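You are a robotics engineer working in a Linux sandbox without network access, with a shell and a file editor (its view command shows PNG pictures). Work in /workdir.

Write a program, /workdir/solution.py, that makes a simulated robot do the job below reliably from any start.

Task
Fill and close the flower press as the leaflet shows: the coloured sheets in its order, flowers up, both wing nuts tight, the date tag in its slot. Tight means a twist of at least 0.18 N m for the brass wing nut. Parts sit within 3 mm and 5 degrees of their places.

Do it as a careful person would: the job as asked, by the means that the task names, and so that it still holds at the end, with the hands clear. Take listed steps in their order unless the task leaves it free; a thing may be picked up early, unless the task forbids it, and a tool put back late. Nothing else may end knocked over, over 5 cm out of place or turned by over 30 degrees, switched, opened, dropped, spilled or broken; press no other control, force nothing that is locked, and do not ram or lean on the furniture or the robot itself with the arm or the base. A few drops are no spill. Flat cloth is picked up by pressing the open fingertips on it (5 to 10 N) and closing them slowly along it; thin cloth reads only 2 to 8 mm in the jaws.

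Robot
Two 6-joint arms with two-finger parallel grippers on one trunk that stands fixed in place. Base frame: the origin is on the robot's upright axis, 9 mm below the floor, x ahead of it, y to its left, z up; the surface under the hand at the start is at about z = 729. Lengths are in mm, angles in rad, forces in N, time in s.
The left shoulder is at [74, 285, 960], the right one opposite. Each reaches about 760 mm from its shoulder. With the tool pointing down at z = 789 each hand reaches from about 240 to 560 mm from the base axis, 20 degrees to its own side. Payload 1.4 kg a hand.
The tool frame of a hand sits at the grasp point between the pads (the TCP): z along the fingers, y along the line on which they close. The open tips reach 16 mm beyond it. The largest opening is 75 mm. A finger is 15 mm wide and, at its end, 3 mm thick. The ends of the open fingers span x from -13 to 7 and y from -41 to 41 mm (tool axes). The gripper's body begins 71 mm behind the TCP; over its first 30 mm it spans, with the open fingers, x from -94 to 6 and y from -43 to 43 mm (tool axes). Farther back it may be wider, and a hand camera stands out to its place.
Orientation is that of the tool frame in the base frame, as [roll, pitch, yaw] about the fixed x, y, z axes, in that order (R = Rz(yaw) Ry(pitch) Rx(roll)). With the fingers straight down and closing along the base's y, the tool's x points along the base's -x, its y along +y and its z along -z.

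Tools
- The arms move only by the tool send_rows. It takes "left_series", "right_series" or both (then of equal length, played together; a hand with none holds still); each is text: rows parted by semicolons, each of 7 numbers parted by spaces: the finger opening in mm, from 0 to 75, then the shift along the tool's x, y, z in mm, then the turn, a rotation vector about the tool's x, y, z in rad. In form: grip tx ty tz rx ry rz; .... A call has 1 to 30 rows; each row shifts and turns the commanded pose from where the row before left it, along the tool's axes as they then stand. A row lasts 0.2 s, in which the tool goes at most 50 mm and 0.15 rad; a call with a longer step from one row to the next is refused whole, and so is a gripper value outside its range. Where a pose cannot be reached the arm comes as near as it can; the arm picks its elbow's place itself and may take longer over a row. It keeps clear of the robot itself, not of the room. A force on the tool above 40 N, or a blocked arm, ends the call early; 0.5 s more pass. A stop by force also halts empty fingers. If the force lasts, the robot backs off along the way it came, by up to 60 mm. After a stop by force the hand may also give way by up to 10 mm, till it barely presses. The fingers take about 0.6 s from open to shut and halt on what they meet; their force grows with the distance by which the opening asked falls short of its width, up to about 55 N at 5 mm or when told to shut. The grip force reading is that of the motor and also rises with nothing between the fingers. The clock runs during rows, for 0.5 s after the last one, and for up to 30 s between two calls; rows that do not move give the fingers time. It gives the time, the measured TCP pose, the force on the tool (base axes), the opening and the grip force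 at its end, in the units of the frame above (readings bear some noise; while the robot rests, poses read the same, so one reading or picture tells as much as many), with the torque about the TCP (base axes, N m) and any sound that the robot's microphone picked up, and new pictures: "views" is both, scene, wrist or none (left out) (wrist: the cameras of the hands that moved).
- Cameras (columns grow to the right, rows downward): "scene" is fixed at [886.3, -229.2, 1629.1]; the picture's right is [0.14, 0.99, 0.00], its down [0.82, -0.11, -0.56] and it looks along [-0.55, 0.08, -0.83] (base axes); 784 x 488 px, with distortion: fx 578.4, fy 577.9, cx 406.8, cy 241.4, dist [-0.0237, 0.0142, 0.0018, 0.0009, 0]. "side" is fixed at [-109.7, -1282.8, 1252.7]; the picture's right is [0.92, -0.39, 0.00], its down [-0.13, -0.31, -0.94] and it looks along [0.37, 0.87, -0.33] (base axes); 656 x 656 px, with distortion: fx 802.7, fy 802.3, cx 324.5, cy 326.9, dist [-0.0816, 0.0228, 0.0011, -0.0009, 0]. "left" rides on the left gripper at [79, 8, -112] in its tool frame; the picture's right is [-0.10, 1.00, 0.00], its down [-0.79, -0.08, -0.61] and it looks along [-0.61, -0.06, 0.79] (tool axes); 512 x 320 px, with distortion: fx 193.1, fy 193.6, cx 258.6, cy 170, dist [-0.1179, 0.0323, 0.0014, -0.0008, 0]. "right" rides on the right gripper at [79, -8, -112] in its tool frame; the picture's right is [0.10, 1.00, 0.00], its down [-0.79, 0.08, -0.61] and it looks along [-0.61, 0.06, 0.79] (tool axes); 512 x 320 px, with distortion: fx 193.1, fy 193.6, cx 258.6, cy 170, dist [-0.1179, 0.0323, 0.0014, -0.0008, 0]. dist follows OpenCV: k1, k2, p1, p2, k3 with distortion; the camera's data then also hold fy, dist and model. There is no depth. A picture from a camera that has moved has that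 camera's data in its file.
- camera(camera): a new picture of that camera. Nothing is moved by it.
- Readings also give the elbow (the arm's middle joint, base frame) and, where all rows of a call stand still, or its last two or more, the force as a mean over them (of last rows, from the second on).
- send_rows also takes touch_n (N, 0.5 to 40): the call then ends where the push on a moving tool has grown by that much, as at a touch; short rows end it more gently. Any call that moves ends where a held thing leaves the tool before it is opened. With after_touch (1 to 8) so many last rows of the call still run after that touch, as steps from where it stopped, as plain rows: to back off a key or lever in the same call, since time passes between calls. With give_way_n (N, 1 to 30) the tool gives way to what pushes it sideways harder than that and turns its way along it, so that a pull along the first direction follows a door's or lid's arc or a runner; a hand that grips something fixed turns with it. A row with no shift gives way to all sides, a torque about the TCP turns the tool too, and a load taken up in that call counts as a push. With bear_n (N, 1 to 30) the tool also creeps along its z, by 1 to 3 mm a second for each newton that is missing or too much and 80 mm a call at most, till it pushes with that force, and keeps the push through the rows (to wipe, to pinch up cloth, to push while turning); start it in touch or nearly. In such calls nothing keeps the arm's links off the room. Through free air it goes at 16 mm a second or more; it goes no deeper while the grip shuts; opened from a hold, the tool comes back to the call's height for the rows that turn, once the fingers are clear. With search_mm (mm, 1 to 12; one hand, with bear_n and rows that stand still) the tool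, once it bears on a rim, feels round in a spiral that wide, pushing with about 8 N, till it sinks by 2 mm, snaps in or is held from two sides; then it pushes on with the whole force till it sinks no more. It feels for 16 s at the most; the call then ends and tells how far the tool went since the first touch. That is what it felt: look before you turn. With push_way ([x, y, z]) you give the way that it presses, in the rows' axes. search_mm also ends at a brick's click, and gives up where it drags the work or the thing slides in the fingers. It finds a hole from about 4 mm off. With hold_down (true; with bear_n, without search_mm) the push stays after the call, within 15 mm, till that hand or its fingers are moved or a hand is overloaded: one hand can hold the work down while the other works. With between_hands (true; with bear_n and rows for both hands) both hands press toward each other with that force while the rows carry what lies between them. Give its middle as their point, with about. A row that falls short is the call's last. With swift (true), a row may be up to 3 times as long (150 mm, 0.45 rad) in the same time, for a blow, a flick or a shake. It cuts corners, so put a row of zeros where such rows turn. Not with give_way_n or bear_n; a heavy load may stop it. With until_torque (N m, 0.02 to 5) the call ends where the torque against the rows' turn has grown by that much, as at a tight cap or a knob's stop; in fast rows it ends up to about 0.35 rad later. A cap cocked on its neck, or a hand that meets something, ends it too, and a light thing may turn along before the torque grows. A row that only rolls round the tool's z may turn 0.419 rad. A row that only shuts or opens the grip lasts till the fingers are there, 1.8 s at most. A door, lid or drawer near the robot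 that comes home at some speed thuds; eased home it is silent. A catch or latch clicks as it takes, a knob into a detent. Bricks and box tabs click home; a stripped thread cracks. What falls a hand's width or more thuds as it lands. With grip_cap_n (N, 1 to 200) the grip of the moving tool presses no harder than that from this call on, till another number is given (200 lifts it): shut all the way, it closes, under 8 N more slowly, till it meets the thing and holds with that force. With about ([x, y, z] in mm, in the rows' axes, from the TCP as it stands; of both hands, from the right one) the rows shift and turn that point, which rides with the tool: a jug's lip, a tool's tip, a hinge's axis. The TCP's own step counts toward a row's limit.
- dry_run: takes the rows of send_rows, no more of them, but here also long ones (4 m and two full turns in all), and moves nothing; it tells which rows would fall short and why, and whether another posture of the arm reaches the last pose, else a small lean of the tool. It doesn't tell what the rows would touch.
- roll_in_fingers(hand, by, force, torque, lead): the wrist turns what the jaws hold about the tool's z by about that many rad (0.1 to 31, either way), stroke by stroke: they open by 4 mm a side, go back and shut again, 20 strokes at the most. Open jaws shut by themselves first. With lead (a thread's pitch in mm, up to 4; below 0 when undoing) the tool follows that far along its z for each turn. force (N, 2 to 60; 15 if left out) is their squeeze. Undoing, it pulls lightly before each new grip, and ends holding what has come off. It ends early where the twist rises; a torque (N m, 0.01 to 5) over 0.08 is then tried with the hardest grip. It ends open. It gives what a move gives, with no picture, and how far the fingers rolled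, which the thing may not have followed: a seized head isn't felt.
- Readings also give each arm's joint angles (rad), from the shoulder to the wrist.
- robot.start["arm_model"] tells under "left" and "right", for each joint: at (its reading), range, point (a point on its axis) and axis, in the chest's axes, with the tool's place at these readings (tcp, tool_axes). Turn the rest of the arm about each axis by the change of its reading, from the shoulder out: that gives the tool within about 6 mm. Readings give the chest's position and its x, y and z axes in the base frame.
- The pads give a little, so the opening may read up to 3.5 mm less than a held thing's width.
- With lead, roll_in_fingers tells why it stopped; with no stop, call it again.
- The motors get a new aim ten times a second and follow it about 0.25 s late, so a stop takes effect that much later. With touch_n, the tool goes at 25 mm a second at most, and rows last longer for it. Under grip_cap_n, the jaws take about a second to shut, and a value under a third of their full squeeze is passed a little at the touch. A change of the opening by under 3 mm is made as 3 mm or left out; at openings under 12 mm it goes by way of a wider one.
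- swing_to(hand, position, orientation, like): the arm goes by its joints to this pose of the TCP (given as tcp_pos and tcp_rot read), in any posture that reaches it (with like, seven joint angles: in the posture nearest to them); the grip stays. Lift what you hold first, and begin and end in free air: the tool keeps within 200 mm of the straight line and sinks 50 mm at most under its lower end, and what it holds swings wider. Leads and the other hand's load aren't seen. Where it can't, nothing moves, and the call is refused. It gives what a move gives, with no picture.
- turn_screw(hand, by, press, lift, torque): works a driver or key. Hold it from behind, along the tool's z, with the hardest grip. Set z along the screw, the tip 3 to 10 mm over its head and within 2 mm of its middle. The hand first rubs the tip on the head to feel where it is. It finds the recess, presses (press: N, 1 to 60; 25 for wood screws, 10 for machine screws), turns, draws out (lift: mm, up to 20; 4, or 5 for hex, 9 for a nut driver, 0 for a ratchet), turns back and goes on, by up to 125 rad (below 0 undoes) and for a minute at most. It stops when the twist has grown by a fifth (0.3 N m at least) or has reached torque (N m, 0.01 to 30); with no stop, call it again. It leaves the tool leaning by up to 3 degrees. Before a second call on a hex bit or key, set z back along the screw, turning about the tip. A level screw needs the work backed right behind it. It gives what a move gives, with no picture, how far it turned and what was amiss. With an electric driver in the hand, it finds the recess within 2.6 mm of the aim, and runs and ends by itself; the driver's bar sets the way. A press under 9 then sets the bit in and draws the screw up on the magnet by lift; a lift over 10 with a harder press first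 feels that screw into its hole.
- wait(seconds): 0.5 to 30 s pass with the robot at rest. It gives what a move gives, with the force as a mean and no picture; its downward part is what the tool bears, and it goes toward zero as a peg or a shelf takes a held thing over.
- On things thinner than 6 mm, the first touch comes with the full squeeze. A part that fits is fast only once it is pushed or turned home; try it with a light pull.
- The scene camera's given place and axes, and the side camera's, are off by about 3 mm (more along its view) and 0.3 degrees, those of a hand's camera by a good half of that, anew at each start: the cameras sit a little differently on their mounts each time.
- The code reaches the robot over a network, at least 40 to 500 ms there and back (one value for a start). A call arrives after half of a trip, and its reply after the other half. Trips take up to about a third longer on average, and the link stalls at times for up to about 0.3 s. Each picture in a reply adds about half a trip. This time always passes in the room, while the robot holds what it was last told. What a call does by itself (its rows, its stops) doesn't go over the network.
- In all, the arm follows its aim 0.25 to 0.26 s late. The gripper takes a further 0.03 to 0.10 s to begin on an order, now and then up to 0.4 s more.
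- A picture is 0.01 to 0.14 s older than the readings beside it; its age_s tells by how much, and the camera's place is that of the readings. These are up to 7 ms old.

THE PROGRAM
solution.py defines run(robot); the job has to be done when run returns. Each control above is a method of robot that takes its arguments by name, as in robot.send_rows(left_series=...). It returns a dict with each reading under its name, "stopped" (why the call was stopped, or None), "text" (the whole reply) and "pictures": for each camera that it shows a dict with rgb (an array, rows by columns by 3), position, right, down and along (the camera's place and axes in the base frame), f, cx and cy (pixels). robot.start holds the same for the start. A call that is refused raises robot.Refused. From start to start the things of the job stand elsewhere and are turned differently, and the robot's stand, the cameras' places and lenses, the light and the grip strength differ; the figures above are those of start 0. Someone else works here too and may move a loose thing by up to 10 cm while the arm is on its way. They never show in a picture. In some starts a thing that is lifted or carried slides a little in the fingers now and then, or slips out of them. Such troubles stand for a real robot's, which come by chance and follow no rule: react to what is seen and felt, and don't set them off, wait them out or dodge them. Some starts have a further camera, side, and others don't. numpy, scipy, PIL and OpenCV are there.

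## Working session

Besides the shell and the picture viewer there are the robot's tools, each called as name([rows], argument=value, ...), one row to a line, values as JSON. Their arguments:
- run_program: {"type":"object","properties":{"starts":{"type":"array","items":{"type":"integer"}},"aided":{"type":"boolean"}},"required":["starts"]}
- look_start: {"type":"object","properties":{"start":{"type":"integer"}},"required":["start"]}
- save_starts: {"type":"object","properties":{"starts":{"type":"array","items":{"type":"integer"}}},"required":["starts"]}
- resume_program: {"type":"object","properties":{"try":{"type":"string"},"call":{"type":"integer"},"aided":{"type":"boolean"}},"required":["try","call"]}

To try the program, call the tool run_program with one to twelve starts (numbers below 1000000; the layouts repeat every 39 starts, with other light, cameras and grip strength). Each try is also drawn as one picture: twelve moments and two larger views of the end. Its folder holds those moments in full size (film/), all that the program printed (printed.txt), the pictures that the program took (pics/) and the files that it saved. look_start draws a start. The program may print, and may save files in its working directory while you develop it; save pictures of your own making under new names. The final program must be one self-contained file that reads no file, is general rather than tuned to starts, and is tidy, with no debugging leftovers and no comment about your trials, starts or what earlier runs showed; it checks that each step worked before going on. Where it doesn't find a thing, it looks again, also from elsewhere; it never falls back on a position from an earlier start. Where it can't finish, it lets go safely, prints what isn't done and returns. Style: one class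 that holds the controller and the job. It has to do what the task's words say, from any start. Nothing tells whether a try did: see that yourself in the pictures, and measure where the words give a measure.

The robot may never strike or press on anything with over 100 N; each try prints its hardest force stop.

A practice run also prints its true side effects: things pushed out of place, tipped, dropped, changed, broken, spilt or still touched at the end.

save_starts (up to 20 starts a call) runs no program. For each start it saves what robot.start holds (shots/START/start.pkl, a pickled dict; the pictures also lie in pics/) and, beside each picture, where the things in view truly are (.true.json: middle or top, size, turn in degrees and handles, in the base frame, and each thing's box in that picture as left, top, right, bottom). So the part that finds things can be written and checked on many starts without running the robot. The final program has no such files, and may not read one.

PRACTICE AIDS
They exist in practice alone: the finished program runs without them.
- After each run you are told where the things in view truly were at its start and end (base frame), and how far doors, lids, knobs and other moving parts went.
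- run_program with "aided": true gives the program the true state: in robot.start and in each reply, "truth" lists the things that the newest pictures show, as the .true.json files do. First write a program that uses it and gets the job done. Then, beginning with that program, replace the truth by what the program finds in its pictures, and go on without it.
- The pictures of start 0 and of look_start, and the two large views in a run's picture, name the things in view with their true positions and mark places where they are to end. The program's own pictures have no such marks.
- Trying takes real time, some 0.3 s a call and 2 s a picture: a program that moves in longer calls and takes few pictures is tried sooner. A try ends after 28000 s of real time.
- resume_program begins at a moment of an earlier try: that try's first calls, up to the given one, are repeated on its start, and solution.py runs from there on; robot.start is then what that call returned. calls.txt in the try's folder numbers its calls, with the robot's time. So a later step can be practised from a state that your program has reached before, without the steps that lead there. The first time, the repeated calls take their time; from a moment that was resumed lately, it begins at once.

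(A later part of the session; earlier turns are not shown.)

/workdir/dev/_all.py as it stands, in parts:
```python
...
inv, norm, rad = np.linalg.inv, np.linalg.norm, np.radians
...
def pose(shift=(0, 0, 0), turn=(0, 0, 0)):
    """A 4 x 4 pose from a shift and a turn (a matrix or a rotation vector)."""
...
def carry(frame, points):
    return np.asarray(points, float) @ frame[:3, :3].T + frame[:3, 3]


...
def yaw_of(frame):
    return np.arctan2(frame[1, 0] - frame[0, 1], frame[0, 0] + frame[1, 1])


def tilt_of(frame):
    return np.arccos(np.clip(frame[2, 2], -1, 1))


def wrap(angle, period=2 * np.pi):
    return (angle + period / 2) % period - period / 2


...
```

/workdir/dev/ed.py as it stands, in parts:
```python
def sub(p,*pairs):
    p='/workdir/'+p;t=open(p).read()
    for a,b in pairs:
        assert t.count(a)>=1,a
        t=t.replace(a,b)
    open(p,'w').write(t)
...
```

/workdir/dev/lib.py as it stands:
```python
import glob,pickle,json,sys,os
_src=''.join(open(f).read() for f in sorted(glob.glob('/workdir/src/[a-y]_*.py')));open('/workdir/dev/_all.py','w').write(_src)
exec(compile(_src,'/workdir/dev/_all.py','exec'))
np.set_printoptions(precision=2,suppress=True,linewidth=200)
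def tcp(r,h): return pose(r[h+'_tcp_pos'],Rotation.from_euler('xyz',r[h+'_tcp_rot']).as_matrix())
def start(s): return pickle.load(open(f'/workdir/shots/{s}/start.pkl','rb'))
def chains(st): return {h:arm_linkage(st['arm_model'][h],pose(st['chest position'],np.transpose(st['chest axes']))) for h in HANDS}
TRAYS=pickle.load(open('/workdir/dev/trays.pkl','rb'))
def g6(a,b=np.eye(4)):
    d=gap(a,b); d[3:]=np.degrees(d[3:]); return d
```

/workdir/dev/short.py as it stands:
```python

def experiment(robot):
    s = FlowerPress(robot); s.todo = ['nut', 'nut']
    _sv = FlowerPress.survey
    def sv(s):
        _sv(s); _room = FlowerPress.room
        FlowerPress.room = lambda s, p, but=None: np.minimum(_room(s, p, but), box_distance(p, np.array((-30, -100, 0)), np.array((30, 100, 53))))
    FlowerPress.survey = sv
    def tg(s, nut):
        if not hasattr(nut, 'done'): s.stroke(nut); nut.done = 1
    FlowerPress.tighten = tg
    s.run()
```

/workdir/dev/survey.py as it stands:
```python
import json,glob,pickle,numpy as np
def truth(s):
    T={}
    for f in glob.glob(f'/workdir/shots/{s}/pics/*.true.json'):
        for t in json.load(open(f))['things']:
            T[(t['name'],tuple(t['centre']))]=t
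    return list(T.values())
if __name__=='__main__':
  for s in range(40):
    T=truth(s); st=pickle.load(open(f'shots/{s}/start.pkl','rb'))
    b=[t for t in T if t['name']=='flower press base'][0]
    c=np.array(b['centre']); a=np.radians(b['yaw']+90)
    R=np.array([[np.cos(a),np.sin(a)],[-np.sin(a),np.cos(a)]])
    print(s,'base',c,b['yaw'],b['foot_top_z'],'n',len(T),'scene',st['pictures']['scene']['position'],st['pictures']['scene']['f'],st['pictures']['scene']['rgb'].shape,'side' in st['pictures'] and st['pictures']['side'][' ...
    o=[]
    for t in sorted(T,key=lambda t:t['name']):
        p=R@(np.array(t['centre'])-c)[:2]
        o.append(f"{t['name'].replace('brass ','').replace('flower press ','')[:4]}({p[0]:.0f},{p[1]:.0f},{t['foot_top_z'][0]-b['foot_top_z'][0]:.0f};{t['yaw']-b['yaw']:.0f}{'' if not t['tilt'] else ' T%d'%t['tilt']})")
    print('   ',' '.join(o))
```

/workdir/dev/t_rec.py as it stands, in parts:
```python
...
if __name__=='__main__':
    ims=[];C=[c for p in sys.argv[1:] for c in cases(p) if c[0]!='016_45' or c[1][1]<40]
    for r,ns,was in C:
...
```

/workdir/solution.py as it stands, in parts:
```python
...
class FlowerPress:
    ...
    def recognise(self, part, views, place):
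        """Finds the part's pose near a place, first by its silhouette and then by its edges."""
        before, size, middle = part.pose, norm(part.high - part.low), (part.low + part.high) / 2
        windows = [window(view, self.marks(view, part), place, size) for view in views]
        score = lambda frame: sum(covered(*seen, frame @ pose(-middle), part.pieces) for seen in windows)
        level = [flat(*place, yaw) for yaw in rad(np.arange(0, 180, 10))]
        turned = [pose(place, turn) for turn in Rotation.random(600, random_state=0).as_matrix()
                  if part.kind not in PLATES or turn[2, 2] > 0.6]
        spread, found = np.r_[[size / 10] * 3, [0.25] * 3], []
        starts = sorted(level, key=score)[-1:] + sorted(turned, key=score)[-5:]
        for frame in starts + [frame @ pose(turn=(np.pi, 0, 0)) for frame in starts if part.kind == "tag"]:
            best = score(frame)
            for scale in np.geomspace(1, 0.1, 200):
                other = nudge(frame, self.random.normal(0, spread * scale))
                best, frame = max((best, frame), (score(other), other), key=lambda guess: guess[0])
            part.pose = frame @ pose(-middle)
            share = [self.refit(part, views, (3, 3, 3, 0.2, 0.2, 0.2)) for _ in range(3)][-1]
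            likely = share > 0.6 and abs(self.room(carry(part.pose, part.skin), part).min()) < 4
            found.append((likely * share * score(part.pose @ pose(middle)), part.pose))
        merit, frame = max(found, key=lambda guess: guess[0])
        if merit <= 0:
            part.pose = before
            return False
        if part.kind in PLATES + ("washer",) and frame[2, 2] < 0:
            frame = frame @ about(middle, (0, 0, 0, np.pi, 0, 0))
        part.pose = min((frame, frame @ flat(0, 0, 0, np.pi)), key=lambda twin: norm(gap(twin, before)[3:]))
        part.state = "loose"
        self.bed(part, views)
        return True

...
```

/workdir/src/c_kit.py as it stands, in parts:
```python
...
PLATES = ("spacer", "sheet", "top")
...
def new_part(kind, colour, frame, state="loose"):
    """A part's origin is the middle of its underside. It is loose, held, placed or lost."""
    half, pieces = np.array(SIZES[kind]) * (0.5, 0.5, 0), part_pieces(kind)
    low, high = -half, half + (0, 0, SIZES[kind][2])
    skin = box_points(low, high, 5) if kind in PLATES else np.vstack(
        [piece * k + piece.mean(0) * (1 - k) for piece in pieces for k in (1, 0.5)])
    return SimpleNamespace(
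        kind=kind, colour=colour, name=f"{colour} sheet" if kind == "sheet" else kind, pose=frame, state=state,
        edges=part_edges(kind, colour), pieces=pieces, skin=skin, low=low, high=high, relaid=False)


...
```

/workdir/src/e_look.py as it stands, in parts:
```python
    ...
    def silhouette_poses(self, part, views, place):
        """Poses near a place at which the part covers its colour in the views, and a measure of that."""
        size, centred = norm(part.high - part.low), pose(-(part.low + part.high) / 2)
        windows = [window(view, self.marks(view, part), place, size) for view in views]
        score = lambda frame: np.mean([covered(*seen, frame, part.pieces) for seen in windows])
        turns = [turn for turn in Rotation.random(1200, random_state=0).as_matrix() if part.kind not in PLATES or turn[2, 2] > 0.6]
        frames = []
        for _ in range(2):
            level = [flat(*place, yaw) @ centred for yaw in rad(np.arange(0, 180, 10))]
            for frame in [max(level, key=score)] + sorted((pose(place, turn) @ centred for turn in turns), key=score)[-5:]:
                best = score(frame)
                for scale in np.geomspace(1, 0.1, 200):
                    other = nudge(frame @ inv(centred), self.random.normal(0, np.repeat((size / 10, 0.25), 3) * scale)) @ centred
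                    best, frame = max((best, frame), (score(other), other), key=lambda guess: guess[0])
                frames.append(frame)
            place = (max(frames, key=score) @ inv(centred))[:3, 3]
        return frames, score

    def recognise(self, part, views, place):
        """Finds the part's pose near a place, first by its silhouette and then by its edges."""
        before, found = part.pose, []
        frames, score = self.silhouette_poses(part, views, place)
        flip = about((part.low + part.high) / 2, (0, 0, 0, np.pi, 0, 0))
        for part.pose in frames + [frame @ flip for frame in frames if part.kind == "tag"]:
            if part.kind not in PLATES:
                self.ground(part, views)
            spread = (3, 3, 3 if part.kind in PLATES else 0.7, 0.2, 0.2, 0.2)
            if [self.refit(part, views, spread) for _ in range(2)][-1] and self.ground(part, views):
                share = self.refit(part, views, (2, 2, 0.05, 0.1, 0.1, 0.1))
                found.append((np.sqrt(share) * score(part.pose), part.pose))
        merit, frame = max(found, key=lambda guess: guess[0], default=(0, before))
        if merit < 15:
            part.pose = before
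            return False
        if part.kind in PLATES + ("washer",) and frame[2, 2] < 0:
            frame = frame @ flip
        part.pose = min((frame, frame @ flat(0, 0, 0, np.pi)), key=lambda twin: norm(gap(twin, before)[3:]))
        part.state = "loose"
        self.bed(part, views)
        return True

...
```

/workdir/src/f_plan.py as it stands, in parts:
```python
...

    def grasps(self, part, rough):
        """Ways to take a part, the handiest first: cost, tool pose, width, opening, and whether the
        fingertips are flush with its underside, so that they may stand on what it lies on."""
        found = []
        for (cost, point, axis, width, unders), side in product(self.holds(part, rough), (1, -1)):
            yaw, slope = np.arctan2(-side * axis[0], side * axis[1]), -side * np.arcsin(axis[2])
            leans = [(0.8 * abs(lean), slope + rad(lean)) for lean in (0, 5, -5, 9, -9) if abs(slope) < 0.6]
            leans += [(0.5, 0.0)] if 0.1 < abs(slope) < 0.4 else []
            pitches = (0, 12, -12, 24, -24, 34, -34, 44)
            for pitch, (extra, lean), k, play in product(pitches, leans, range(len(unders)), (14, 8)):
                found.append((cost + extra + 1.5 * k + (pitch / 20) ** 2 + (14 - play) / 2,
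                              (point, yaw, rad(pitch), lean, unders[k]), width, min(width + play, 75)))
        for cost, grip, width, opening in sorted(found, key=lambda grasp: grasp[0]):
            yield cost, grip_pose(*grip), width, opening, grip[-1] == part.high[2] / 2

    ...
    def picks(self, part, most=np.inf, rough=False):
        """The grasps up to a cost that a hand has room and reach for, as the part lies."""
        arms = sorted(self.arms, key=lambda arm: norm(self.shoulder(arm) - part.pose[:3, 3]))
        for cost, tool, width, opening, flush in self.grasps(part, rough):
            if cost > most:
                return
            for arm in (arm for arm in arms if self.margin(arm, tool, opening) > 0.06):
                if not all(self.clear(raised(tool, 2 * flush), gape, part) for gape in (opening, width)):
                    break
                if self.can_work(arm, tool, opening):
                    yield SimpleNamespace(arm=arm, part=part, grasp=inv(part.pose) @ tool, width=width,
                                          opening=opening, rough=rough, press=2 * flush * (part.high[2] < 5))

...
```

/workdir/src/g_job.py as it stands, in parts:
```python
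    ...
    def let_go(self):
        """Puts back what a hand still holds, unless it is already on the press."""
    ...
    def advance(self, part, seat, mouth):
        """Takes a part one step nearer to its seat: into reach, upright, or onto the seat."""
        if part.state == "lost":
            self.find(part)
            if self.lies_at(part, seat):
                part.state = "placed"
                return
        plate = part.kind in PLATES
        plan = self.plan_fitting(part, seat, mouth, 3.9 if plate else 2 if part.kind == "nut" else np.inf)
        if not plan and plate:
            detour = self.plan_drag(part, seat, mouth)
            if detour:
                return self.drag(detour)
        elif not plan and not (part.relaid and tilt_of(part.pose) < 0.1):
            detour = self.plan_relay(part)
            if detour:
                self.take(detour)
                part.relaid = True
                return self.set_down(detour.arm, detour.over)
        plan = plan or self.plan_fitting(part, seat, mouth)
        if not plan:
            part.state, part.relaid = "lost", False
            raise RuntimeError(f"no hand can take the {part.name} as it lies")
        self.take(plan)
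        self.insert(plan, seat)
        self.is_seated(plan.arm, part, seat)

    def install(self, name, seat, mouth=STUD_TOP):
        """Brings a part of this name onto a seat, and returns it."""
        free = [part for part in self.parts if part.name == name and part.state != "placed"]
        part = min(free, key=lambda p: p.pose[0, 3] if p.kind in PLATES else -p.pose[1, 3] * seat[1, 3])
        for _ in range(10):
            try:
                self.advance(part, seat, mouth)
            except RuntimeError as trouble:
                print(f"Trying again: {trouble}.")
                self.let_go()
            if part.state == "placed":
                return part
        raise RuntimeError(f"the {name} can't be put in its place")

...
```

```bash
cd /workdir/dev && cat > /tmp/e.py <<'E'
from ed import *
sub('src/e_look.py',('''                best = score(frame)
''','''                best, spread = score(frame), np.r_[[size / 10] * 3, [0.25 * (tilt_of(frame) > 0.01)] * 2, 0.25]
'''),("np.repeat((size / 10, 0.25), 3) * scale","spread * scale"),
('''            spread = (3, 3, 3 if part.kind in PLATES else 0.7, 0.2, 0.2, 0.2)
''','''            level = tilt_of(part.pose) < 0.01
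            spread = np.r_[3, 3, 3 if part.kind in PLATES else 0.7, [0.01 if level else 0.2] * 2, 0.2]
'''),("(2, 2, 0.05, 0.1, 0.1, 0.1))","spread * (1, 1, 0.1, 1, 1, 1) * 0.6)"),("np.sqrt(share) * score(part.pose), part","np.sqrt(share) * score(part.pose) * (1.1 if level else 1), part"))
sub('src/c_kit.py',("relaid=False)","relaid=False, mishaps=0)"))
sub('src/f_plan.py',("def grasps(self, part, rough):","def grasps(self, part, most, rough):"),
('''"""Ways to take a part, the handiest first: cost, tool pose, width, opening, and whether the
        fingertips are flush with its underside, so that they may stand on what it lies on."""''','''"""Ways to take a part up to a cost, the handiest first, and shuffled the more the oftener it went
        wrong: tool pose, width, opening, and whether the fingertips are flush with its underside."""'''),
('''        for cost, grip, width, opening in sorted(found, key=lambda grasp: grasp[0]):
            yield cost, grip_pose''','''        for cost, grip, width, opening in sorted(found, key=lambda grasp: grasp[0] + self.random.uniform(0, part.mishaps)):
            if cost <= most:
                yield grip_pose'''),
('''        for cost, tool, width, opening, flush in self.grasps(part, rough):
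            if cost > most:
                return
''','''        for tool, width, opening, flush in self.grasps(part, most, rough):
'''))
sub('src/g_job.py',('''        if not plan and plate:
''','''        if part.kind == "nut" and not part.relaid and (part.mishaps or abs(part.pose[2, 3]) > 1):
            plan = None
        if not plan and plate:
'''),('''                self.let_go()
            if part.state''','''                part.mishaps += 1
                self.let_go()
            if part.state'''))
E
PYTHONPATH=. python3 /tmp/e.py; python3 t_rec.py '020_start4[235]' '019_start45' | cut -c1-110; cd ..; dev/build.sh dev/hook.py dev/short.py
```

```text
020_42 [17, 20] 1 1 [0.24 0.52 0.47] [114. 157.] [145. 187.] T 0 tilt 0 0.97 1.7s
020_42 [22, 24] 0 1 [-0.28  0.03  1.57] [150. 167.] [189. 209.] T 12 tilt 13 0.73 1.7s
020_42 [37, 39] 1 1 [-0.14  0.19  2.  ] [125. 122.] [163. 164.] T 12 tilt 11 0.79 1.7s
020_43 [16, 19] 1 1 [-0.73  0.13  0.43] [118. 148.] [174. 183.] T 0 tilt 0 0.91 1.9s
020_43 [32, 35] 1 1 [-0.46  0.13  2.8 ] [133. 176.] [216. 213.] T 21 tilt 1 0.79 1.6s
020_45 [16, 18] 1 1 [-0.52  0.29 -0.53] [123.  84.] [152. 159.] T 0 tilt 0 0.93 1.7s
020_45 [21, 24] 0 1 [ 0.54  0.42 -0.59] [49. 80.] [ 95. 135.] T 0 tilt 0 0.48 1.6s
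019_45 [16, 18] 1 1 [-0.62  0.24 -0.56] [111.  75.] [146. 154.] T 0 tilt 0 0.95 1.7s
019_45 [21, 24] 0 1 [ 0.59  0.49 -0.58] [78. 83.] [110. 136.] T 0 tilt 0 0.46 1.6s
019_45 [27, 29] 0 0 [ 202.22 -166.1     8.5 ] [0. 0.] [ 0. 28.] T 0 tilt 0 0.12 1.5s
1696 solution.py
```

run_program(starts=[40,43,45,47,48,72])

```text
start 40: the program ran to its end; ended at 826 s after 233 calls; force stops 0; side effects: none; picture: runs/021_start40/film.png
truly, at the start (base frame, mm): corrugated spacer middle [374.0, 250.0, 743.0], turned -89.0 degrees; daisy blotter sheet middle [563.0, -237.0, 742.0], turned -89.0 degrees; corrugated spacer middle [464.0, 251.0, 743.0], turned -89.0 degrees; violet blotter sheet middle [383.0, -240.0, 742.0], turned -89.0 degrees; corrugated spacer middle [554.0, 253.0, 743.0], turned -89.0 degrees; poppy blotter sheet middle [653.0, -236.0, 742.0], turned -89.0 degrees; corrugated spacer middle [644.0, 254.0, 743.0], turned -89.0 degrees; fern blotter sheet middle [473.0, -239.0, 742.0], turned -89.0 degrees; corrugated spacer middle [587.0, 8.0, 743.0], turned -89.0 degrees; flower press top middle [669.0, 10.0, 747.0], turned -89.0 degrees; brass washer middle [388.0, 60.0, 741.0], turned -89.0 degrees; brass washer middle [390.0, -50.0, 741.0], turned -89.0 degrees; date tag middle [389.0, 5.0, 756.0], turned -89.0 degrees; brass wing nut middle [316.0, 13.0, 733.0], turned 3.0 degrees; brass wing nut middle [346.0, -48.0, 738.0], turned -123.0 degrees; flower press base middle [502.0, 7.0, 768.0], turned -89.0 degrees
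truly, at the end (base frame, mm): corrugated spacer middle [374.0, 250.0, 743.0], turned -89.0 degrees; daisy blotter sheet middle [563.0, -237.0, 742.0], turned -89.0 degrees; corrugated spacer middle [464.0, 251.0, 743.0], turned -89.0 degrees; violet blotter sheet middle [383.0, -240.0, 742.0], turned -89.0 degrees; corrugated spacer middle [554.0, 253.0, 743.0], turned -89.0 degrees; poppy blotter sheet middle [653.0, -236.0, 742.0], turned -89.0 degrees; corrugated spacer middle [644.0, 254.0, 743.0], turned -89.0 degrees; fern blotter sheet middle [473.0, -239.0, 742.0], turned -89.0 degrees; corrugated spacer middle [587.0, 8.0, 743.0], turned -89.0 degrees; flower press top middle [669.0, 10.0, 747.0], turned -89.0 degrees; brass washer middle [388.0, 60.0, 741.0], turned -89.0 degrees; brass washer middle [390.0, -50.0, 741.0], turned -89.0 degrees; date tag middle [389.0, 5.0, 756.0], turned -89.0 degrees; brass wing nut middle [316.0, 13.0, 733.0], turned 3.0 degrees; brass wing nut middle [503.0, -71.0, 800.0], turned 33.0 degrees; badge press lever middle [414.0, 550.0, 1069.0], turned to -0.0 degrees (shut 0.0, open 70.0)
truly, parts that move: badge press lever turns from 0 (shut) to 70 (open) degrees: -0 at the start, -0 to -0 on the way, -0 at the end
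Trying again: no hand can take the nut as it lies.
Trying again: no hand can take the nut as it lies.
Trying again: no hand can take the nut as it lies.
Trying again: no hand can take the nut as it lies.
Trying again: no hand can take the nut as it lies.
Trying again: no hand can take the nut as it lies.
Trying again: no hand can take the nut as it lies.
Trying again: no hand can take the nut as it lies.
Trying again: no hand can take the nut as it lies.
Trying again: no hand can take the nut as it lies.
Stopped: the nut can't be put in its place. Not done: nut.
calls 233 real 820 s, of it robot 557 s

start 43: the program ran to its end; ended at 1090 s after 348 calls; force stops 0; side effects: none; picture: runs/021_start43/film.png
truly, at the start (base frame, mm): corrugated spacer middle [405.0, 261.0, 735.0], turned -90.0 degrees; daisy blotter sheet middle [586.0, -229.0, 734.0], turned -90.0 degrees; corrugated spacer middle [495.0, 261.0, 735.0], turned -90.0 degrees; violet blotter sheet middle [406.0, -229.0, 734.0], turned -90.0 degrees; corrugated spacer middle [585.0, 261.0, 735.0], turned -90.0 degrees; poppy blotter sheet middle [676.0, -229.0, 734.0], turned -90.0 degrees; corrugated spacer middle [675.0, 261.0, 735.0], turned -90.0 degrees; fern blotter sheet middle [496.0, -229.0, 734.0], turned -90.0 degrees; corrugated spacer middle [614.0, 16.0, 735.0], turned -90.0 degrees; flower press top middle [696.0, 16.0, 739.0], turned -90.0 degrees; brass washer middle [416.0, 71.0, 734.0], turned -90.0 degrees; brass washer middle [416.0, -39.0, 734.0], turned -90.0 degrees; date tag middle [416.0, 16.0, 748.0], turned -90.0 degrees; brass wing nut middle [469.0, 137.0, 731.0], turned 145.0 degrees; brass wing nut middle [339.0, -123.0, 723.0], turned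 0.0 degrees; flower press base middle [529.0, 16.0, 760.0], turned -90.0 degrees
truly, at the end (base frame, mm): corrugated spacer middle [405.0, 261.0, 735.0], turned -90.0 degrees; daisy blotter sheet middle [586.0, -229.0, 734.0], turned -90.0 degrees; corrugated spacer middle [495.0, 261.0, 735.0], turned -90.0 degrees; violet blotter sheet middle [406.0, -229.0, 734.0], turned -90.0 degrees; corrugated spacer middle [585.0, 261.0, 735.0], turned -90.0 degrees; poppy blotter sheet middle [676.0, -229.0, 734.0], turned -90.0 degrees; corrugated spacer middle [675.0, 261.0, 735.0], turned -90.0 degrees; fern blotter sheet middle [496.0, -229.0, 734.0], turned -90.0 degrees; corrugated spacer middle [614.0, 16.0, 735.0], turned -90.0 degrees; flower press top middle [696.0, 16.0, 739.0], turned -90.0 degrees; brass washer middle [416.0, 71.0, 734.0], turned -90.0 degrees; brass washer middle [416.0, -39.0, 734.0], turned -90.0 degrees; date tag middle [416.0, 16.0, 748.0], turned -90.0 degrees; brass wing nut middle [528.0, 94.0, 793.0], turned 1.0 degrees; brass wing nut middle [528.0, -62.0, 793.0], turned 61.0 degrees; badge press lever middle [450.0, 561.0, 1061.0], turned to -0.0 degrees (shut 0.0, open 70.0)
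truly, parts that move: badge press lever turns from 0 (shut) to 70 (open) degrees: -0 at the start, -0 to -0 on the way, -0 at the end
calls 348 real 940 s, of it robot 781 s

start 45: the program ran to its end; ended at 449 s after 131 calls; force stops 0; side effects: none; picture: runs/021_start45/film.png
truly, at the start (base frame, mm): corrugated spacer middle [260.0, 209.0, 745.0], turned -84.0 degrees; daisy blotter sheet middle [487.0, -260.0, 744.0], turned -84.0 degrees; corrugated spacer middle [349.0, 218.0, 745.0], turned -84.0 degrees; violet blotter sheet middle [308.0, -278.0, 744.0], turned -84.0 degrees; corrugated spacer middle [439.0, 227.0, 745.0], turned -84.0 degrees; poppy blotter sheet middle [577.0, -252.0, 744.0], turned -84.0 degrees; corrugated spacer middle [529.0, 236.0, 745.0], turned -84.0 degrees; fern blotter sheet middle [398.0, -269.0, 744.0], turned -84.0 degrees; corrugated spacer middle [491.0, -14.0, 745.0], turned -84.0 degrees; flower press top middle [573.0, -6.0, 749.0], turned -84.0 degrees; brass washer middle [289.0, 21.0, 743.0], turned -84.0 degrees; brass washer middle [300.0, -88.0, 743.0], turned -84.0 degrees; date tag middle [294.0, -33.0, 758.0], turned -84.0 degrees; brass wing nut middle [189.0, 123.0, 731.0], turned -178.0 degrees; brass wing nut middle [225.0, 39.0, 740.0], turned -42.0 degrees; flower press base middle [407.0, -22.0, 770.0], turned -84.0 degrees
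truly, at the end (base frame, mm): corrugated spacer middle [260.0, 209.0, 745.0], turned -84.0 degrees; daisy blotter sheet middle [487.0, -260.0, 744.0], turned -84.0 degrees; corrugated spacer middle [349.0, 218.0, 745.0], turned -84.0 degrees; violet blotter sheet middle [308.0, -278.0, 744.0], turned -84.0 degrees; corrugated spacer middle [439.0, 227.0, 745.0], turned -84.0 degrees; poppy blotter sheet middle [577.0, -252.0, 744.0], turned -84.0 degrees; corrugated spacer middle [529.0, 236.0, 745.0], turned -84.0 degrees; fern blotter sheet middle [398.0, -269.0, 744.0], turned -84.0 degrees; corrugated spacer middle [491.0, -14.0, 745.0], turned -84.0 degrees; flower press top middle [573.0, -6.0, 749.0], turned -84.0 degrees; brass washer middle [289.0, 21.0, 743.0], turned -84.0 degrees; brass washer middle [300.0, -88.0, 743.0], turned -84.0 degrees; date tag middle [294.0, -33.0, 758.0], turned -84.0 degrees; brass wing nut middle [189.0, 123.0, 731.0], turned -178.0 degrees; brass wing nut middle [414.0, -100.0, 803.0], turned -172.0 degrees; badge press lever middle [275.0, 512.0, 1071.0], turned to -0.0 degrees (shut 0.0, open 70.0)
truly, parts that move: badge press lever turns from 0 (shut) to 70 (open) degrees: -0 at the start, -0 to -0 on the way, -0 at the end
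Trying again: no hand can take the nut as it lies.
Trying again: no hand can take the nut as it lies.
Trying again: no hand can take the nut as it lies.
Trying again: no hand can take the nut as it lies.
Trying again: no hand can take the nut as it lies.
Trying again: no hand can take the nut as it lies.
Trying again: no hand can take the nut as it lies.
Trying again: no hand can take the nut as it lies.
Trying again: no hand can take the nut as it lies.
Trying again: no hand can take the nut as it lies.
Stopped: the nut can't be put in its place. Not done: nut.
calls 131 real 441 s, of it robot 324 s

start 47: the program ran to its end; ended at 628 s after 97 calls; force stops 0; side effects: none; picture: runs/021_start47/film.png
truly, at the start (base frame, mm): corrugated spacer middle [282.0, 185.0, 742.0], turned -86.0 degrees; daisy blotter sheet middle [495.0, -291.0, 741.0], turned -86.0 degrees; corrugated spacer middle [372.0, 191.0, 742.0], turned -86.0 degrees; violet blotter sheet middle [315.0, -304.0, 741.0], turned -86.0 degrees; corrugated spacer middle [462.0, 198.0, 742.0], turned -86.0 degrees; poppy blotter sheet middle [585.0, -285.0, 741.0], turned -86.0 degrees; corrugated spacer middle [551.0, 204.0, 742.0], turned -86.0 degrees; fern blotter sheet middle [405.0, -297.0, 741.0], turned -86.0 degrees; corrugated spacer middle [506.0, -45.0, 742.0], turned -86.0 degrees; flower press top middle [588.0, -39.0, 746.0], turned -86.0 degrees; brass washer middle [305.0, -4.0, 741.0], turned -86.0 degrees; brass washer middle [312.0, -113.0, 741.0], turned -86.0 degrees; date tag middle [309.0, -58.0, 755.0], turned -86.0 degrees; brass wing nut middle [455.0, 84.0, 738.0], turned 2.0 degrees; brass wing nut middle [233.0, -135.0, 726.0], turned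 52.0 degrees; flower press base middle [421.0, -51.0, 768.0], turned -86.0 degrees
truly, at the end (base frame, mm): corrugated spacer middle [282.0, 185.0, 742.0], turned -86.0 degrees; daisy blotter sheet middle [495.0, -291.0, 741.0], turned -86.0 degrees; corrugated spacer middle [372.0, 191.0, 742.0], turned -86.0 degrees; violet blotter sheet middle [315.0, -304.0, 741.0], turned -86.0 degrees; corrugated spacer middle [462.0, 198.0, 742.0], turned -86.0 degrees; poppy blotter sheet middle [585.0, -285.0, 741.0], turned -86.0 degrees; corrugated spacer middle [551.0, 204.0, 742.0], turned -86.0 degrees; fern blotter sheet middle [405.0, -297.0, 741.0], turned -86.0 degrees; corrugated spacer middle [506.0, -45.0, 742.0], turned -86.0 degrees; flower press top middle [588.0, -39.0, 746.0], turned -86.0 degrees; brass washer middle [305.0, -4.0, 741.0], turned -86.0 degrees; brass washer middle [312.0, -113.0, 741.0], turned -86.0 degrees; date tag middle [309.0, -58.0, 755.0], turned -86.0 degrees; brass wing nut middle [455.0, 84.0, 738.0], turned 2.0 degrees; brass wing nut middle [233.0, -135.0, 726.0], turned 52.0 degrees; badge press lever middle [307.0, 488.0, 1069.0], turned to -0.0 degrees (shut 0.0, open 70.0)
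truly, parts that move: badge press lever turns from 0 (shut) to 70 (open) degrees: -0 at the start, -0 to -0 on the way, -0 at the end
Trying again: no hand can take the nut as it lies.
Trying again: no hand can take the nut as it lies.
Trying again: no hand can take the nut as it lies.
Trying again: no hand can take the nut as it lies.
Trying again: no hand can take the nut as it lies.
Trying again: no hand can take the nut as it lies.
Trying again: no hand can take the nut as it lies.
Trying again: no hand can take the nut as it lies.
Trying again: no hand can take the nut as it lies.
Trying again: no hand can take the nut as it lies.
Stopped: the nut can't be put in its place. Not done: nut, nut.
calls 97 real 1348 s, of it robot 368 s

start 48: the program ran to its end; ended at 596 s after 166 calls; force stops 0; side effects: none; picture: runs/021_start48/film.png
truly, at the start (base frame, mm): corrugated spacer middle [310.0, 235.0, 744.0], turned -93.0 degrees; daisy blotter sheet middle [467.0, -263.0, 743.0], turned -93.0 degrees; corrugated spacer middle [399.0, 231.0, 744.0], turned -93.0 degrees; violet blotter sheet middle [287.0, -255.0, 743.0], turned -93.0 degrees; corrugated spacer middle [489.0, 227.0, 744.0], turned -93.0 degrees; poppy blotter sheet middle [557.0, -267.0, 743.0], turned -93.0 degrees; corrugated spacer middle [579.0, 223.0, 744.0], turned -93.0 degrees; fern blotter sheet middle [377.0, -259.0, 743.0], turned -93.0 degrees; corrugated spacer middle [506.0, -19.0, 744.0], turned -93.0 degrees; flower press top middle [588.0, -23.0, 748.0], turned -93.0 degrees; brass washer middle [311.0, 45.0, 743.0], turned -93.0 degrees; brass washer middle [306.0, -65.0, 743.0], turned -93.0 degrees; date tag middle [308.0, -10.0, 757.0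], turned -93.0 degrees; brass wing nut middle [236.0, 135.0, 729.0], turned 83.0 degrees; brass wing nut middle [263.0, -101.0, 740.0], turned 169.0 degrees; flower press base middle [421.0, -15.0, 769.0], turned -93.0 degrees
truly, at the end (base frame, mm): corrugated spacer middle [310.0, 235.0, 744.0], turned -93.0 degrees; daisy blotter sheet middle [467.0, -263.0, 743.0], turned -93.0 degrees; corrugated spacer middle [399.0, 231.0, 744.0], turned -93.0 degrees; violet blotter sheet middle [287.0, -255.0, 743.0], turned -93.0 degrees; corrugated spacer middle [489.0, 227.0, 744.0], turned -93.0 degrees; poppy blotter sheet middle [557.0, -267.0, 743.0], turned -93.0 degrees; corrugated spacer middle [579.0, 223.0, 744.0], turned -93.0 degrees; fern blotter sheet middle [377.0, -259.0, 743.0], turned -93.0 degrees; corrugated spacer middle [506.0, -19.0, 744.0], turned -93.0 degrees; flower press top middle [588.0, -23.0, 748.0], turned -93.0 degrees; brass washer middle [311.0, 45.0, 743.0], turned -93.0 degrees; brass washer middle [306.0, -65.0, 743.0], turned -93.0 degrees; date tag middle [308.0, -10.0, 757.0], turned -93.0 degrees; brass wing nut middle [236.0, 135.0, 729.0], turned 83.0 degrees; brass wing nut middle [418.0, -94.0, 802.0], turned 9.0 degrees; badge press lever middle [368.0, 533.0, 1070.0], turned to -0.0 degrees (shut 0.0, open 70.0)
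truly, parts that move: badge press lever turns from 0 (shut) to 70 (open) degrees: -0 at the start, -0 to -0 on the way, -0 at the end
Trying again: no hand can take the nut as it lies.
Trying again: no hand can take the nut as it lies.
Trying again: no hand can take the nut as it lies.
Trying again: no hand can take the nut as it lies.
Trying again: no hand can take the nut as it lies.
Trying again: no hand can take the nut as it lies.
Trying again: no hand can take the nut as it lies.
Trying again: no hand can take the nut as it lies.
Trying again: no hand can take the nut as it lies.
Trying again: no hand can take the nut as it lies.
Stopped: the nut can't be put in its place. Not done: nut.
calls 166 real 593 s, of it robot 409 s

start 72: the program ran to its end; ended at 80 s after 25 calls; force stops 0; side effects: none; picture: runs/021_start72/film.png
truly, at the start (base frame, mm): corrugated spacer middle [298.0, 210.0, 740.0], turned -88.0 degrees; daisy blotter sheet middle [494.0, -274.0, 739.0], turned -88.0 degrees; corrugated spacer middle [388.0, 213.0, 740.0], turned -88.0 degrees; violet blotter sheet middle [314.0, -280.0, 739.0], turned -88.0 degrees; corrugated spacer middle [478.0, 216.0, 740.0], turned -88.0 degrees; poppy blotter sheet middle [584.0, -271.0, 739.0], turned -88.0 degrees; corrugated spacer middle [568.0, 219.0, 740.0], turned -88.0 degrees; fern blotter sheet middle [404.0, -277.0, 739.0], turned -88.0 degrees; corrugated spacer middle [514.0, -28.0, 740.0], turned -88.0 degrees; flower press top middle [596.0, -25.0, 744.0], turned -88.0 degrees; brass washer middle [314.0, 20.0, 738.0], turned -88.0 degrees; brass washer middle [318.0, -90.0, 738.0], turned -88.0 degrees; date tag middle [316.0, -35.0, 753.0],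 turned -88.0 degrees; brass wing nut middle [645.0, 183.0, 724.0], turned 97.0 degrees; brass wing nut middle [248.0, -299.0, 726.0], turned 87.0 degrees; badge press lever middle [333.0, 511.0, 1066.0], turned to -0.0 degrees (shut 0.0, open 70.0)
truly, at the end (base frame, mm): corrugated spacer middle [298.0, 210.0, 740.0], turned -88.0 degrees; daisy blotter sheet middle [494.0, -274.0, 739.0], turned -88.0 degrees; corrugated spacer middle [388.0, 213.0, 740.0], turned -88.0 degrees; violet blotter sheet middle [314.0, -280.0, 739.0], turned -88.0 degrees; corrugated spacer middle [478.0, 216.0, 740.0], turned -88.0 degrees; poppy blotter sheet middle [584.0, -271.0, 739.0], turned -88.0 degrees; corrugated spacer middle [568.0, 219.0, 740.0], turned -88.0 degrees; fern blotter sheet middle [404.0, -277.0, 739.0], turned -88.0 degrees; corrugated spacer middle [514.0, -28.0, 740.0], turned -88.0 degrees; flower press top middle [596.0, -25.0, 744.0], turned -88.0 degrees; brass washer middle [314.0, 20.0, 738.0], turned -88.0 degrees; brass washer middle [318.0, -90.0, 738.0], turned -88.0 degrees; date tag middle [316.0, -35.0, 753.0], turned -88.0 degrees; brass wing nut middle [645.0, 183.0, 724.0], turned 97.0 degrees; brass wing nut middle [248.0, -299.0, 726.0], turned 87.0 degrees; badge press lever middle [333.0, 511.0, 1066.0], turned to -0.0 degrees (shut 0.0, open 70.0)
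truly, parts that move: badge press lever turns from 0 (shut) to 70 (open) degrees: -0 at the start, -0 to -0 on the way, -0 at the end
Stopped: the right arm didn't finish a move (out of reach). Not done: nut, nut.
calls 25 real 61 s, of it robot 53 s
```

```bash
cd /workdir/dev && cat > t17.py <<'E'
from lib import *
from survey import truth
for n in range(39):
    o=[]
    for t in truth(n):
        if 'nut' in t['name']:
            p=carry(inv(TRAYS[n]),t['centre'])
            if p[0]<-160 or p[0]>150 or t['tilt'] or t['centre'][0]<270: o.append('tray(%.0f,%.0f,%.0f) base(%.0f,%.0f) wingyaw %.0f T%d'%(*p,*t['centre'][:2],wrap(t['yaw']-np.degrees(yaw_of(TRAYS[n])),180),t['tilt']))
    if o: print(n,' | '.join(o))
print(chains(start(0))['left'].limits.T)
E
python3 t17.py; grep -v "refit\|  look\|traces" ../runs/021_start43/dbg.txt | cut -c1-120 | head -60; tail -5 ../runs/021_start72/dbg.txt | cut -c1-140; tail -n 3 ../runs/021_start72/calls.txt | cut -c1-300;  grep -A1 "tag" ../runs/018_start39/dbg.txt | grep grip | head -3; grep " grip 0" ../runs/018_start39/dbg.txt
```

```text
1 tray(-185,10,3) base(316,13) wingyaw 2 T50
2 tray(-174,74,8) base(338,19) wingyaw -12 T0
3 tray(-188,-41,-1) base(214,-81) wingyaw 44 T12
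4 tray(-190,-139,0) base(339,-123) wingyaw -0 T21
6 tray(-202,166,-1) base(189,123) wingyaw -4 T0 | tray(-175,79,8) base(225,39) wingyaw -48 T0
7 tray(-175,-74,8) base(261,-181) wingyaw 0 T0
8 tray(-194,-71,-4) base(233,-135) wingyaw 48 T119
9 tray(-192,142,-3) base(236,135) wingyaw 86 T96 | tray(-154,-93,8) base(263,-101) wingyaw -8 T0
10 tray(-169,183,7) base(329,114) wingyaw 86 T0 | tray(-188,-112,-2) base(313,-181) wingyaw 85 T0
12 tray(-170,-71,8) base(193,-87) wingyaw -85 T0 | tray(-163,113,8) base(191,97) wingyaw 4 T0
13 tray(-173,-53,7) base(346,-85) wingyaw -26 T0 | tray(-177,44,7) base(336,12) wingyaw -30 T0
16 tray(-161,109,8) base(306,148) wingyaw -7 T0
17 tray(-171,58,7) base(199,74) wingyaw 41 T0 | tray(-133,102,7) base(232,122) wingyaw -78 T0
18 tray(-171,48,8) base(287,-14) wingyaw 3 T0
19 tray(-197,-134,-1) base(280,-266) wingyaw -41 T0
20 tray(-170,38,7) base(281,-33) wingyaw -73 T0
21 tray(-164,-40,8) base(311,-160) wingyaw -79 T0
22 tray(-189,155,0) base(305,89) wingyaw 12 T27 | tray(-168,27,7) base(324,-39) wingyaw 58 T0
24 tray(-173,-67,7) base(228,-26) wingyaw 15 T0
25 tray(-195,214,-4) base(328,54) wingyaw 74 T119 | tray(-171,11,8) base(333,-150) wingyaw -48 T0
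27 tray(-191,206,-4) base(251,225) wingyaw 75 T96
28 tray(-178,-27,7) base(247,-187) wingyaw -30 T0 | tray(-176,-60,7) base(245,-220) wingyaw 7 T0
29 tray(-195,-150,-4) base(286,-197) wingyaw -70 T96
30 tray(-160,-128,7) base(180,-210) wingyaw -29 T0 | tray(-82,-4,7) base(266,-92) wingyaw -5 T0
32 tray(-188,153,-2) base(283,175) wingyaw 87 T0
33 tray(223,207,-4) base(645,183) wingyaw -85 T119 | tray(-190,-262,-1) base(248,-299) wingyaw 85 T0
34 tray(-198,74,-4) base(224,50) wingyaw 52 T119 | tray(-192,-107,-1) base(246,-130) wingyaw 46 T0
37 tray(-174,-52,7) base(262,-62) wingyaw 89 T0
38 tray(-196,208,-4) base(247,207) wingyaw -87 T119
[[-2.58 -1.54  0.03 -1.54  0.03 -2.06]
 [ 3.02  2.06  3.05  1.54  3.11  2.06]]
14 t40 find nut
20 t63 recognise False nut [0.0 0.0 0.0 0.0 0.0 0.0] tilt 0
22 t72 recognise False nut [0.0 0.0 0.0 0.0 0.0 0.0] tilt 0
27 t90 recognise False nut [0.0 0.0 0.0 0.0 0.0 0.0] tilt 0
29 t98 recognise False nut [0.0 0.0 0.0 0.0 0.0 0.0] tilt 0
34 t117 recognise False nut [0.0 0.0 0.0 0.0 0.0 0.0] tilt 0
36 t125 recognise False nut [0.0 0.0 0.0 0.0 0.0 0.0] tilt 0
42 t149 recognise True nut [-59.0 121.1 -0.0 0.0 0.0 55.2] tilt 0
42 t149 find nut
48 t174 recognise False nut [0.0 0.0 0.0 0.0 0.0 0.0] tilt 0
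50 t182 recognise False nut [0.0 0.0 0.0 0.0 0.0 0.0] tilt 0
64 t232 recognise False nut [0.0 0.0 0.0 0.0 0.0 0.0] tilt 0
66 t240 recognise False nut [0.0 0.0 0.0 0.0 0.0 0.0] tilt 0
71 t260 recognise False nut [0.0 0.0 0.0 0.0 0.0 0.0] tilt 0
73 t269 recognise False nut [0.0 0.0 0.0 0.0 0.0 0.0] tilt 0
79 t293 recognise False nut [0.0 0.0 0.0 0.0 0.0 0.0] tilt 0
81 t301 recognise False nut [0.0 0.0 0.0 0.0 0.0 0.0] tilt 0
86 t319 recognise False nut [0.0 0.0 0.0 0.0 0.0 0.0] tilt 0
88 t327 recognise False nut [0.0 0.0 0.0 0.0 0.0 0.0] tilt 0
93 t345 recognise False nut [0.0 0.0 0.0 0.0 0.0 0.0] tilt 0
95 t353 recognise False nut [0.0 0.0 0.0 0.0 0.0 0.0] tilt 0
100 t372 recognise False nut [0.0 0.0 0.0 0.0 0.0 0.0] tilt 0
102 t378 recognise False nut [0.0 0.0 0.0 0.0 0.0 0.0] tilt 0
106 t390 recognise False nut [0.0 0.0 0.0 0.0 0.0 0.0] tilt 0
108 t395 recognise False nut [0.0 0.0 0.0 0.0 0.0 0.0] tilt 0
112 t407 recognise False nut [0.0 0.0 0.0 0.0 0.0 0.0] tilt 0
114 t413 recognise False nut [0.0 0.0 0.0 0.0 0.0 0.0] tilt 0
140 t506 recognise False nut [0.0 0.0 0.0 0.0 0.0 0.0] tilt 0
143 t517 recognise False nut [0.0 0.0 0.0 0.0 0.0 0.0] tilt 0
147 t532 recognise False nut [0.0 0.0 0.0 0.0 0.0 0.0] tilt 0
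150 t544 recognise False nut [0.0 0.0 0.0 0.0 0.0 0.0] tilt 0
160 t583 recognise False nut [0.0 0.0 0.0 0.0 0.0 0.0] tilt 0
163 t593 recognise False nut [0.0 0.0 0.0 0.0 0.0 0.0] tilt 0
167 t608 recognise False nut [0.0 0.0 0.0 0.0 0.0 0.0] tilt 0
169 t615 recognise False nut [0.0 0.0 0.0 0.0 0.0 0.0] tilt 0
179 t649 recognise False nut [0.0 0.0 0.0 0.0 0.0 0.0] tilt 0
181 t657 recognise False nut [0.0 0.0 0.0 0.0 0.0 0.0] tilt 0
185 t670 recognise False nut [0.0 0.0 0.0 0.0 0.0 0.0] tilt 0
187 t676 recognise False nut [0.0 0.0 0.0 0.0 0.0 0.0] tilt 0
204 t736 recognise False nut [0.0 0.0 0.0 0.0 0.0 0.0] tilt 0
206 t743 recognise False nut [0.0 0.0 0.0 0.0 0.0 0.0] tilt 0
212 t764 recognise False nut [0.0 0.0 0.0 0.0 0.0 0.0] tilt 0
214 t770 recognise False nut [0.0 0.0 0.0 0.0 0.0 0.0] tilt 0
218 t781 recognise False nut [0.0 0.0 0.0 0.0 0.0 0.0] tilt 0
220 t788 recognise False nut [0.0 0.0 0.0 0.0 0.0 0.0] tilt 0
224 t800 recognise False nut [0.0 0.0 0.0 0.0 0.0 0.0] tilt 0
226 t807 recognise False nut [0.0 0.0 0.0 0.0 0.0 0.0] tilt 0
231 t824 recognise True nut [-186.8 -137.8 -7.0 -13.5 -16.1 88.4] tilt 19
234 t837 recognise True nut [-186.2 -137.9 -7.0 -17.9 -17.9 86.7] tilt 23
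234 t837 ===== nut
234 t837 approach right nut [-189.5 -137.9 11.2 -2.0 12.0 -0.4] 25.5 
243 t859   shift [0.0 0.0 -18.0]
245 t864   grip 0 11.2 19.2 tz-0.04
246 t864   shift [0.0 0.0 20.0]
252 t875   shift [0.0 0.0 -11.8]
253 t878   pre-open [-130.2 -116.5 19.4 -0.4 5.3 -9.0] F [-0.3 -0.2 1.8] T [-0.1   0.04 -0.07]
254 t879   grip 21.2 20.8 0.0 tz-0.06
254 t879   shift [0.0 0.0 20.0]
255 t881 ===== nut
255 t881 find nut
20 t57 find nut
20 t57   traces
20 t57   traces [-193.1 -263.5 -5.6] [185.6 -90.8 26.7]
23 t72  look r [-191.4 -253.6 37.5 90.3 0.1 -0.1] n257 0.99 inn [1.8 0.3 -0.5] o74.9 F [-0.8 -0.2 2.0] tz0.00
24 t76 !! find the right arm didn't finish a move (out of reach)
23 71.7 s camera
24 76.0 s send_rows
25 79.8 s send_rows
8 t1152   grip 0 3.4 33.6 tz0.01
```

```bash
cd /workdir/dev && sed -i "s/if c\[0\]!='016_45' or c\[1\]\[1\]<40\]/if c[1][1]<int(os.environ.get('MAXN',100))]/" t_rec.py && MAXN=75 python3 t_rec.py 021_start43 | cut -c1-110; sed -n 20,34p ../runs/021_start43/dbg.txt | cut -c1-150
```

```text
021_43 [17, 20] 0 0 [  58.4  -121.11    0.5 ] [ 0. 26.] [188. 288.] T 0 tilt 0 0.00 1.5s
021_43 [20, 22] 0 0 [  58.4  -121.11    0.5 ] [23.  2.] [382. 331.] T 0 tilt 0 0.00 1.6s
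021_43 [24, 27] 0 0 [189.83 138.67   7.5 ] [0. 0.] [ 71. 382.] T 21 tilt 0 0.00 1.5s
021_43 [27, 29] 0 0 [189.83 138.67   7.5 ] [0. 0.] [ 0. 33.] T 21 tilt 0 0.14 1.6s
021_43 [31, 34] 0 0 [189.83 138.67   7.5 ] [0. 0.] [ 46. 598.] T 21 tilt 0 0.14 1.6s
021_43 [34, 36] 0 0 [189.83 138.67   7.5 ] [0. 0.] [725. 297.] T 21 tilt 0 0.07 1.6s
021_43 [39, 42] 1 1 [-0.63  0.01  0.4 ] [155. 117.] [197. 174.] T 0 tilt 0 0.93 1.9s
021_43 [45, 48] 0 0 [189.83 138.67   7.5 ] [0. 0.] [ 94. 428.] T 21 tilt 0 0.24 1.6s
021_43 [48, 50] 0 0 [189.83 138.67   7.5 ] [ 0. -0.] [334.  50.] T 21 tilt 0 0.24 1.6s
021_43 [61, 64] 0 0 [189.83 138.67   7.5 ] [ 0. 30.] [498. 363.] T 21 tilt 0 0.00 1.7s
021_43 [64, 66] 0 0 [189.83 138.67   7.5 ] [30.  0.] [363. 147.] T 21 tilt 0 0.06 1.6s
021_43 [68, 71] 0 0 [189.83 138.67   7.5 ] [0. 0.] [111. 749.] T 21 tilt 0 0.16 1.6s
021_43 [71, 73] 0 0 [189.83 138.67   7.5 ] [0. 0.] [ 0. 16.] T 21 tilt 0 0.42 1.6s
14 t40 find nut
14 t40   traces [-18.9 -89.5 18.2] [-59.1 125.1 4.6] [14.0 -89.0 18.2] [14.0 187.6 9.7]
17 t52  look r [-22.6 -80.6 65.4 120.1 -0.1 0.8] n379 0.98 inn [-0.6 -0.9 0.8] o75.2 F [-6.4 -3.7 -0.3] tz-0.03
20 t63  look r [-19.3 -99.9 64.4 -90.0 -0.1 0.1] n293 0.98 inn [0.5 -0.7 0.1] o75.2 F [-1.0 -0.2 1.0] tz-0.02
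20 t63   traces [175.8 50.6 26.7] [122.1 42.7 8.0] [149.9 48.4 26.7] [-178.1 -139.0 4.6]
20 t63   traces [182.6 -53.8 26.7] [13.0 -56.5 18.2] [-193.0 -143.0 -5.6] [-15.3 -83.2 18.2]
20 t63    refit nut [-16.2 -85.6 11.3 0.0 0.0 113.9] n8 0.10 step [-0.5 -0.6 -0.1 0.0 -0.0 -5.9]
20 t63    refit nut [-16.2 -85.6 11.3 0.0 0.0 113.9] n8 0.10 step [-0.5 -0.6 -0.1 0.0 -0.0 -5.9]
20 t63    refit nut [-15.6 -84.1 14.0 0.0 0.0 145.4] n7 0.07 step [0.8 -2.1 0.4 0.1 0.0 -3.3]
20 t63    refit nut [-15.6 -84.1 14.0 0.0 0.0 145.4] n7 0.07 step [0.8 -2.1 0.4 0.1 0.0 -3.3]
20 t63 recognise False nut [0.0 0.0 0.0 0.0 0.0 0.0] tilt 0
22 t72  look r [-28.2 -96.7 62.8 29.8 24.4 -0.0] n329 0.90 inn [-0.3 -0.6 -0.2] o75.2 F [-0.6 0.0 3.2] tz-0.04
22 t72   traces [175.8 50.6 26.7] [122.1 42.7 8.0] [149.9 48.4 26.7] [-178.1 -139.0 4.6]
22 t72   traces [182.6 -53.8 26.7] [13.0 -56.5 18.2] [-193.0 -143.0 -5.6] [-15.3 -83.2 18.2]
22 t72   traces [-76.1 189.8 6.3] [-57.7 127.8 4.6] [-12.8 -10.7 18.2] [-117.2 -27.8 8.0]Traceback (most recent call last):
  File "/workdir/dev/t_rec.py", line 34, in <module>
    cv2.putText(a,'%s:%d'%(r,n),(2,10),0,.35,(0,255,0) if ok else (0,0,255),1);ims+=[a,mm]
    ~~~~~~~~~~~^^^^^^^^^^^^^^^^^^^^^^^^^^^^^^^^^^^^^^^^^^^^^^^^^^^^^^^^^^^^^^^
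cv2.error: OpenCV(4.12.0) :-1: error: (-5:Bad argument) in function 'putText'
> Overload resolution failed:
>  - Layout of the output array img is incompatible with cv::Mat
>  - Expected Ptr<cv::UMat> for argument 'img'
```

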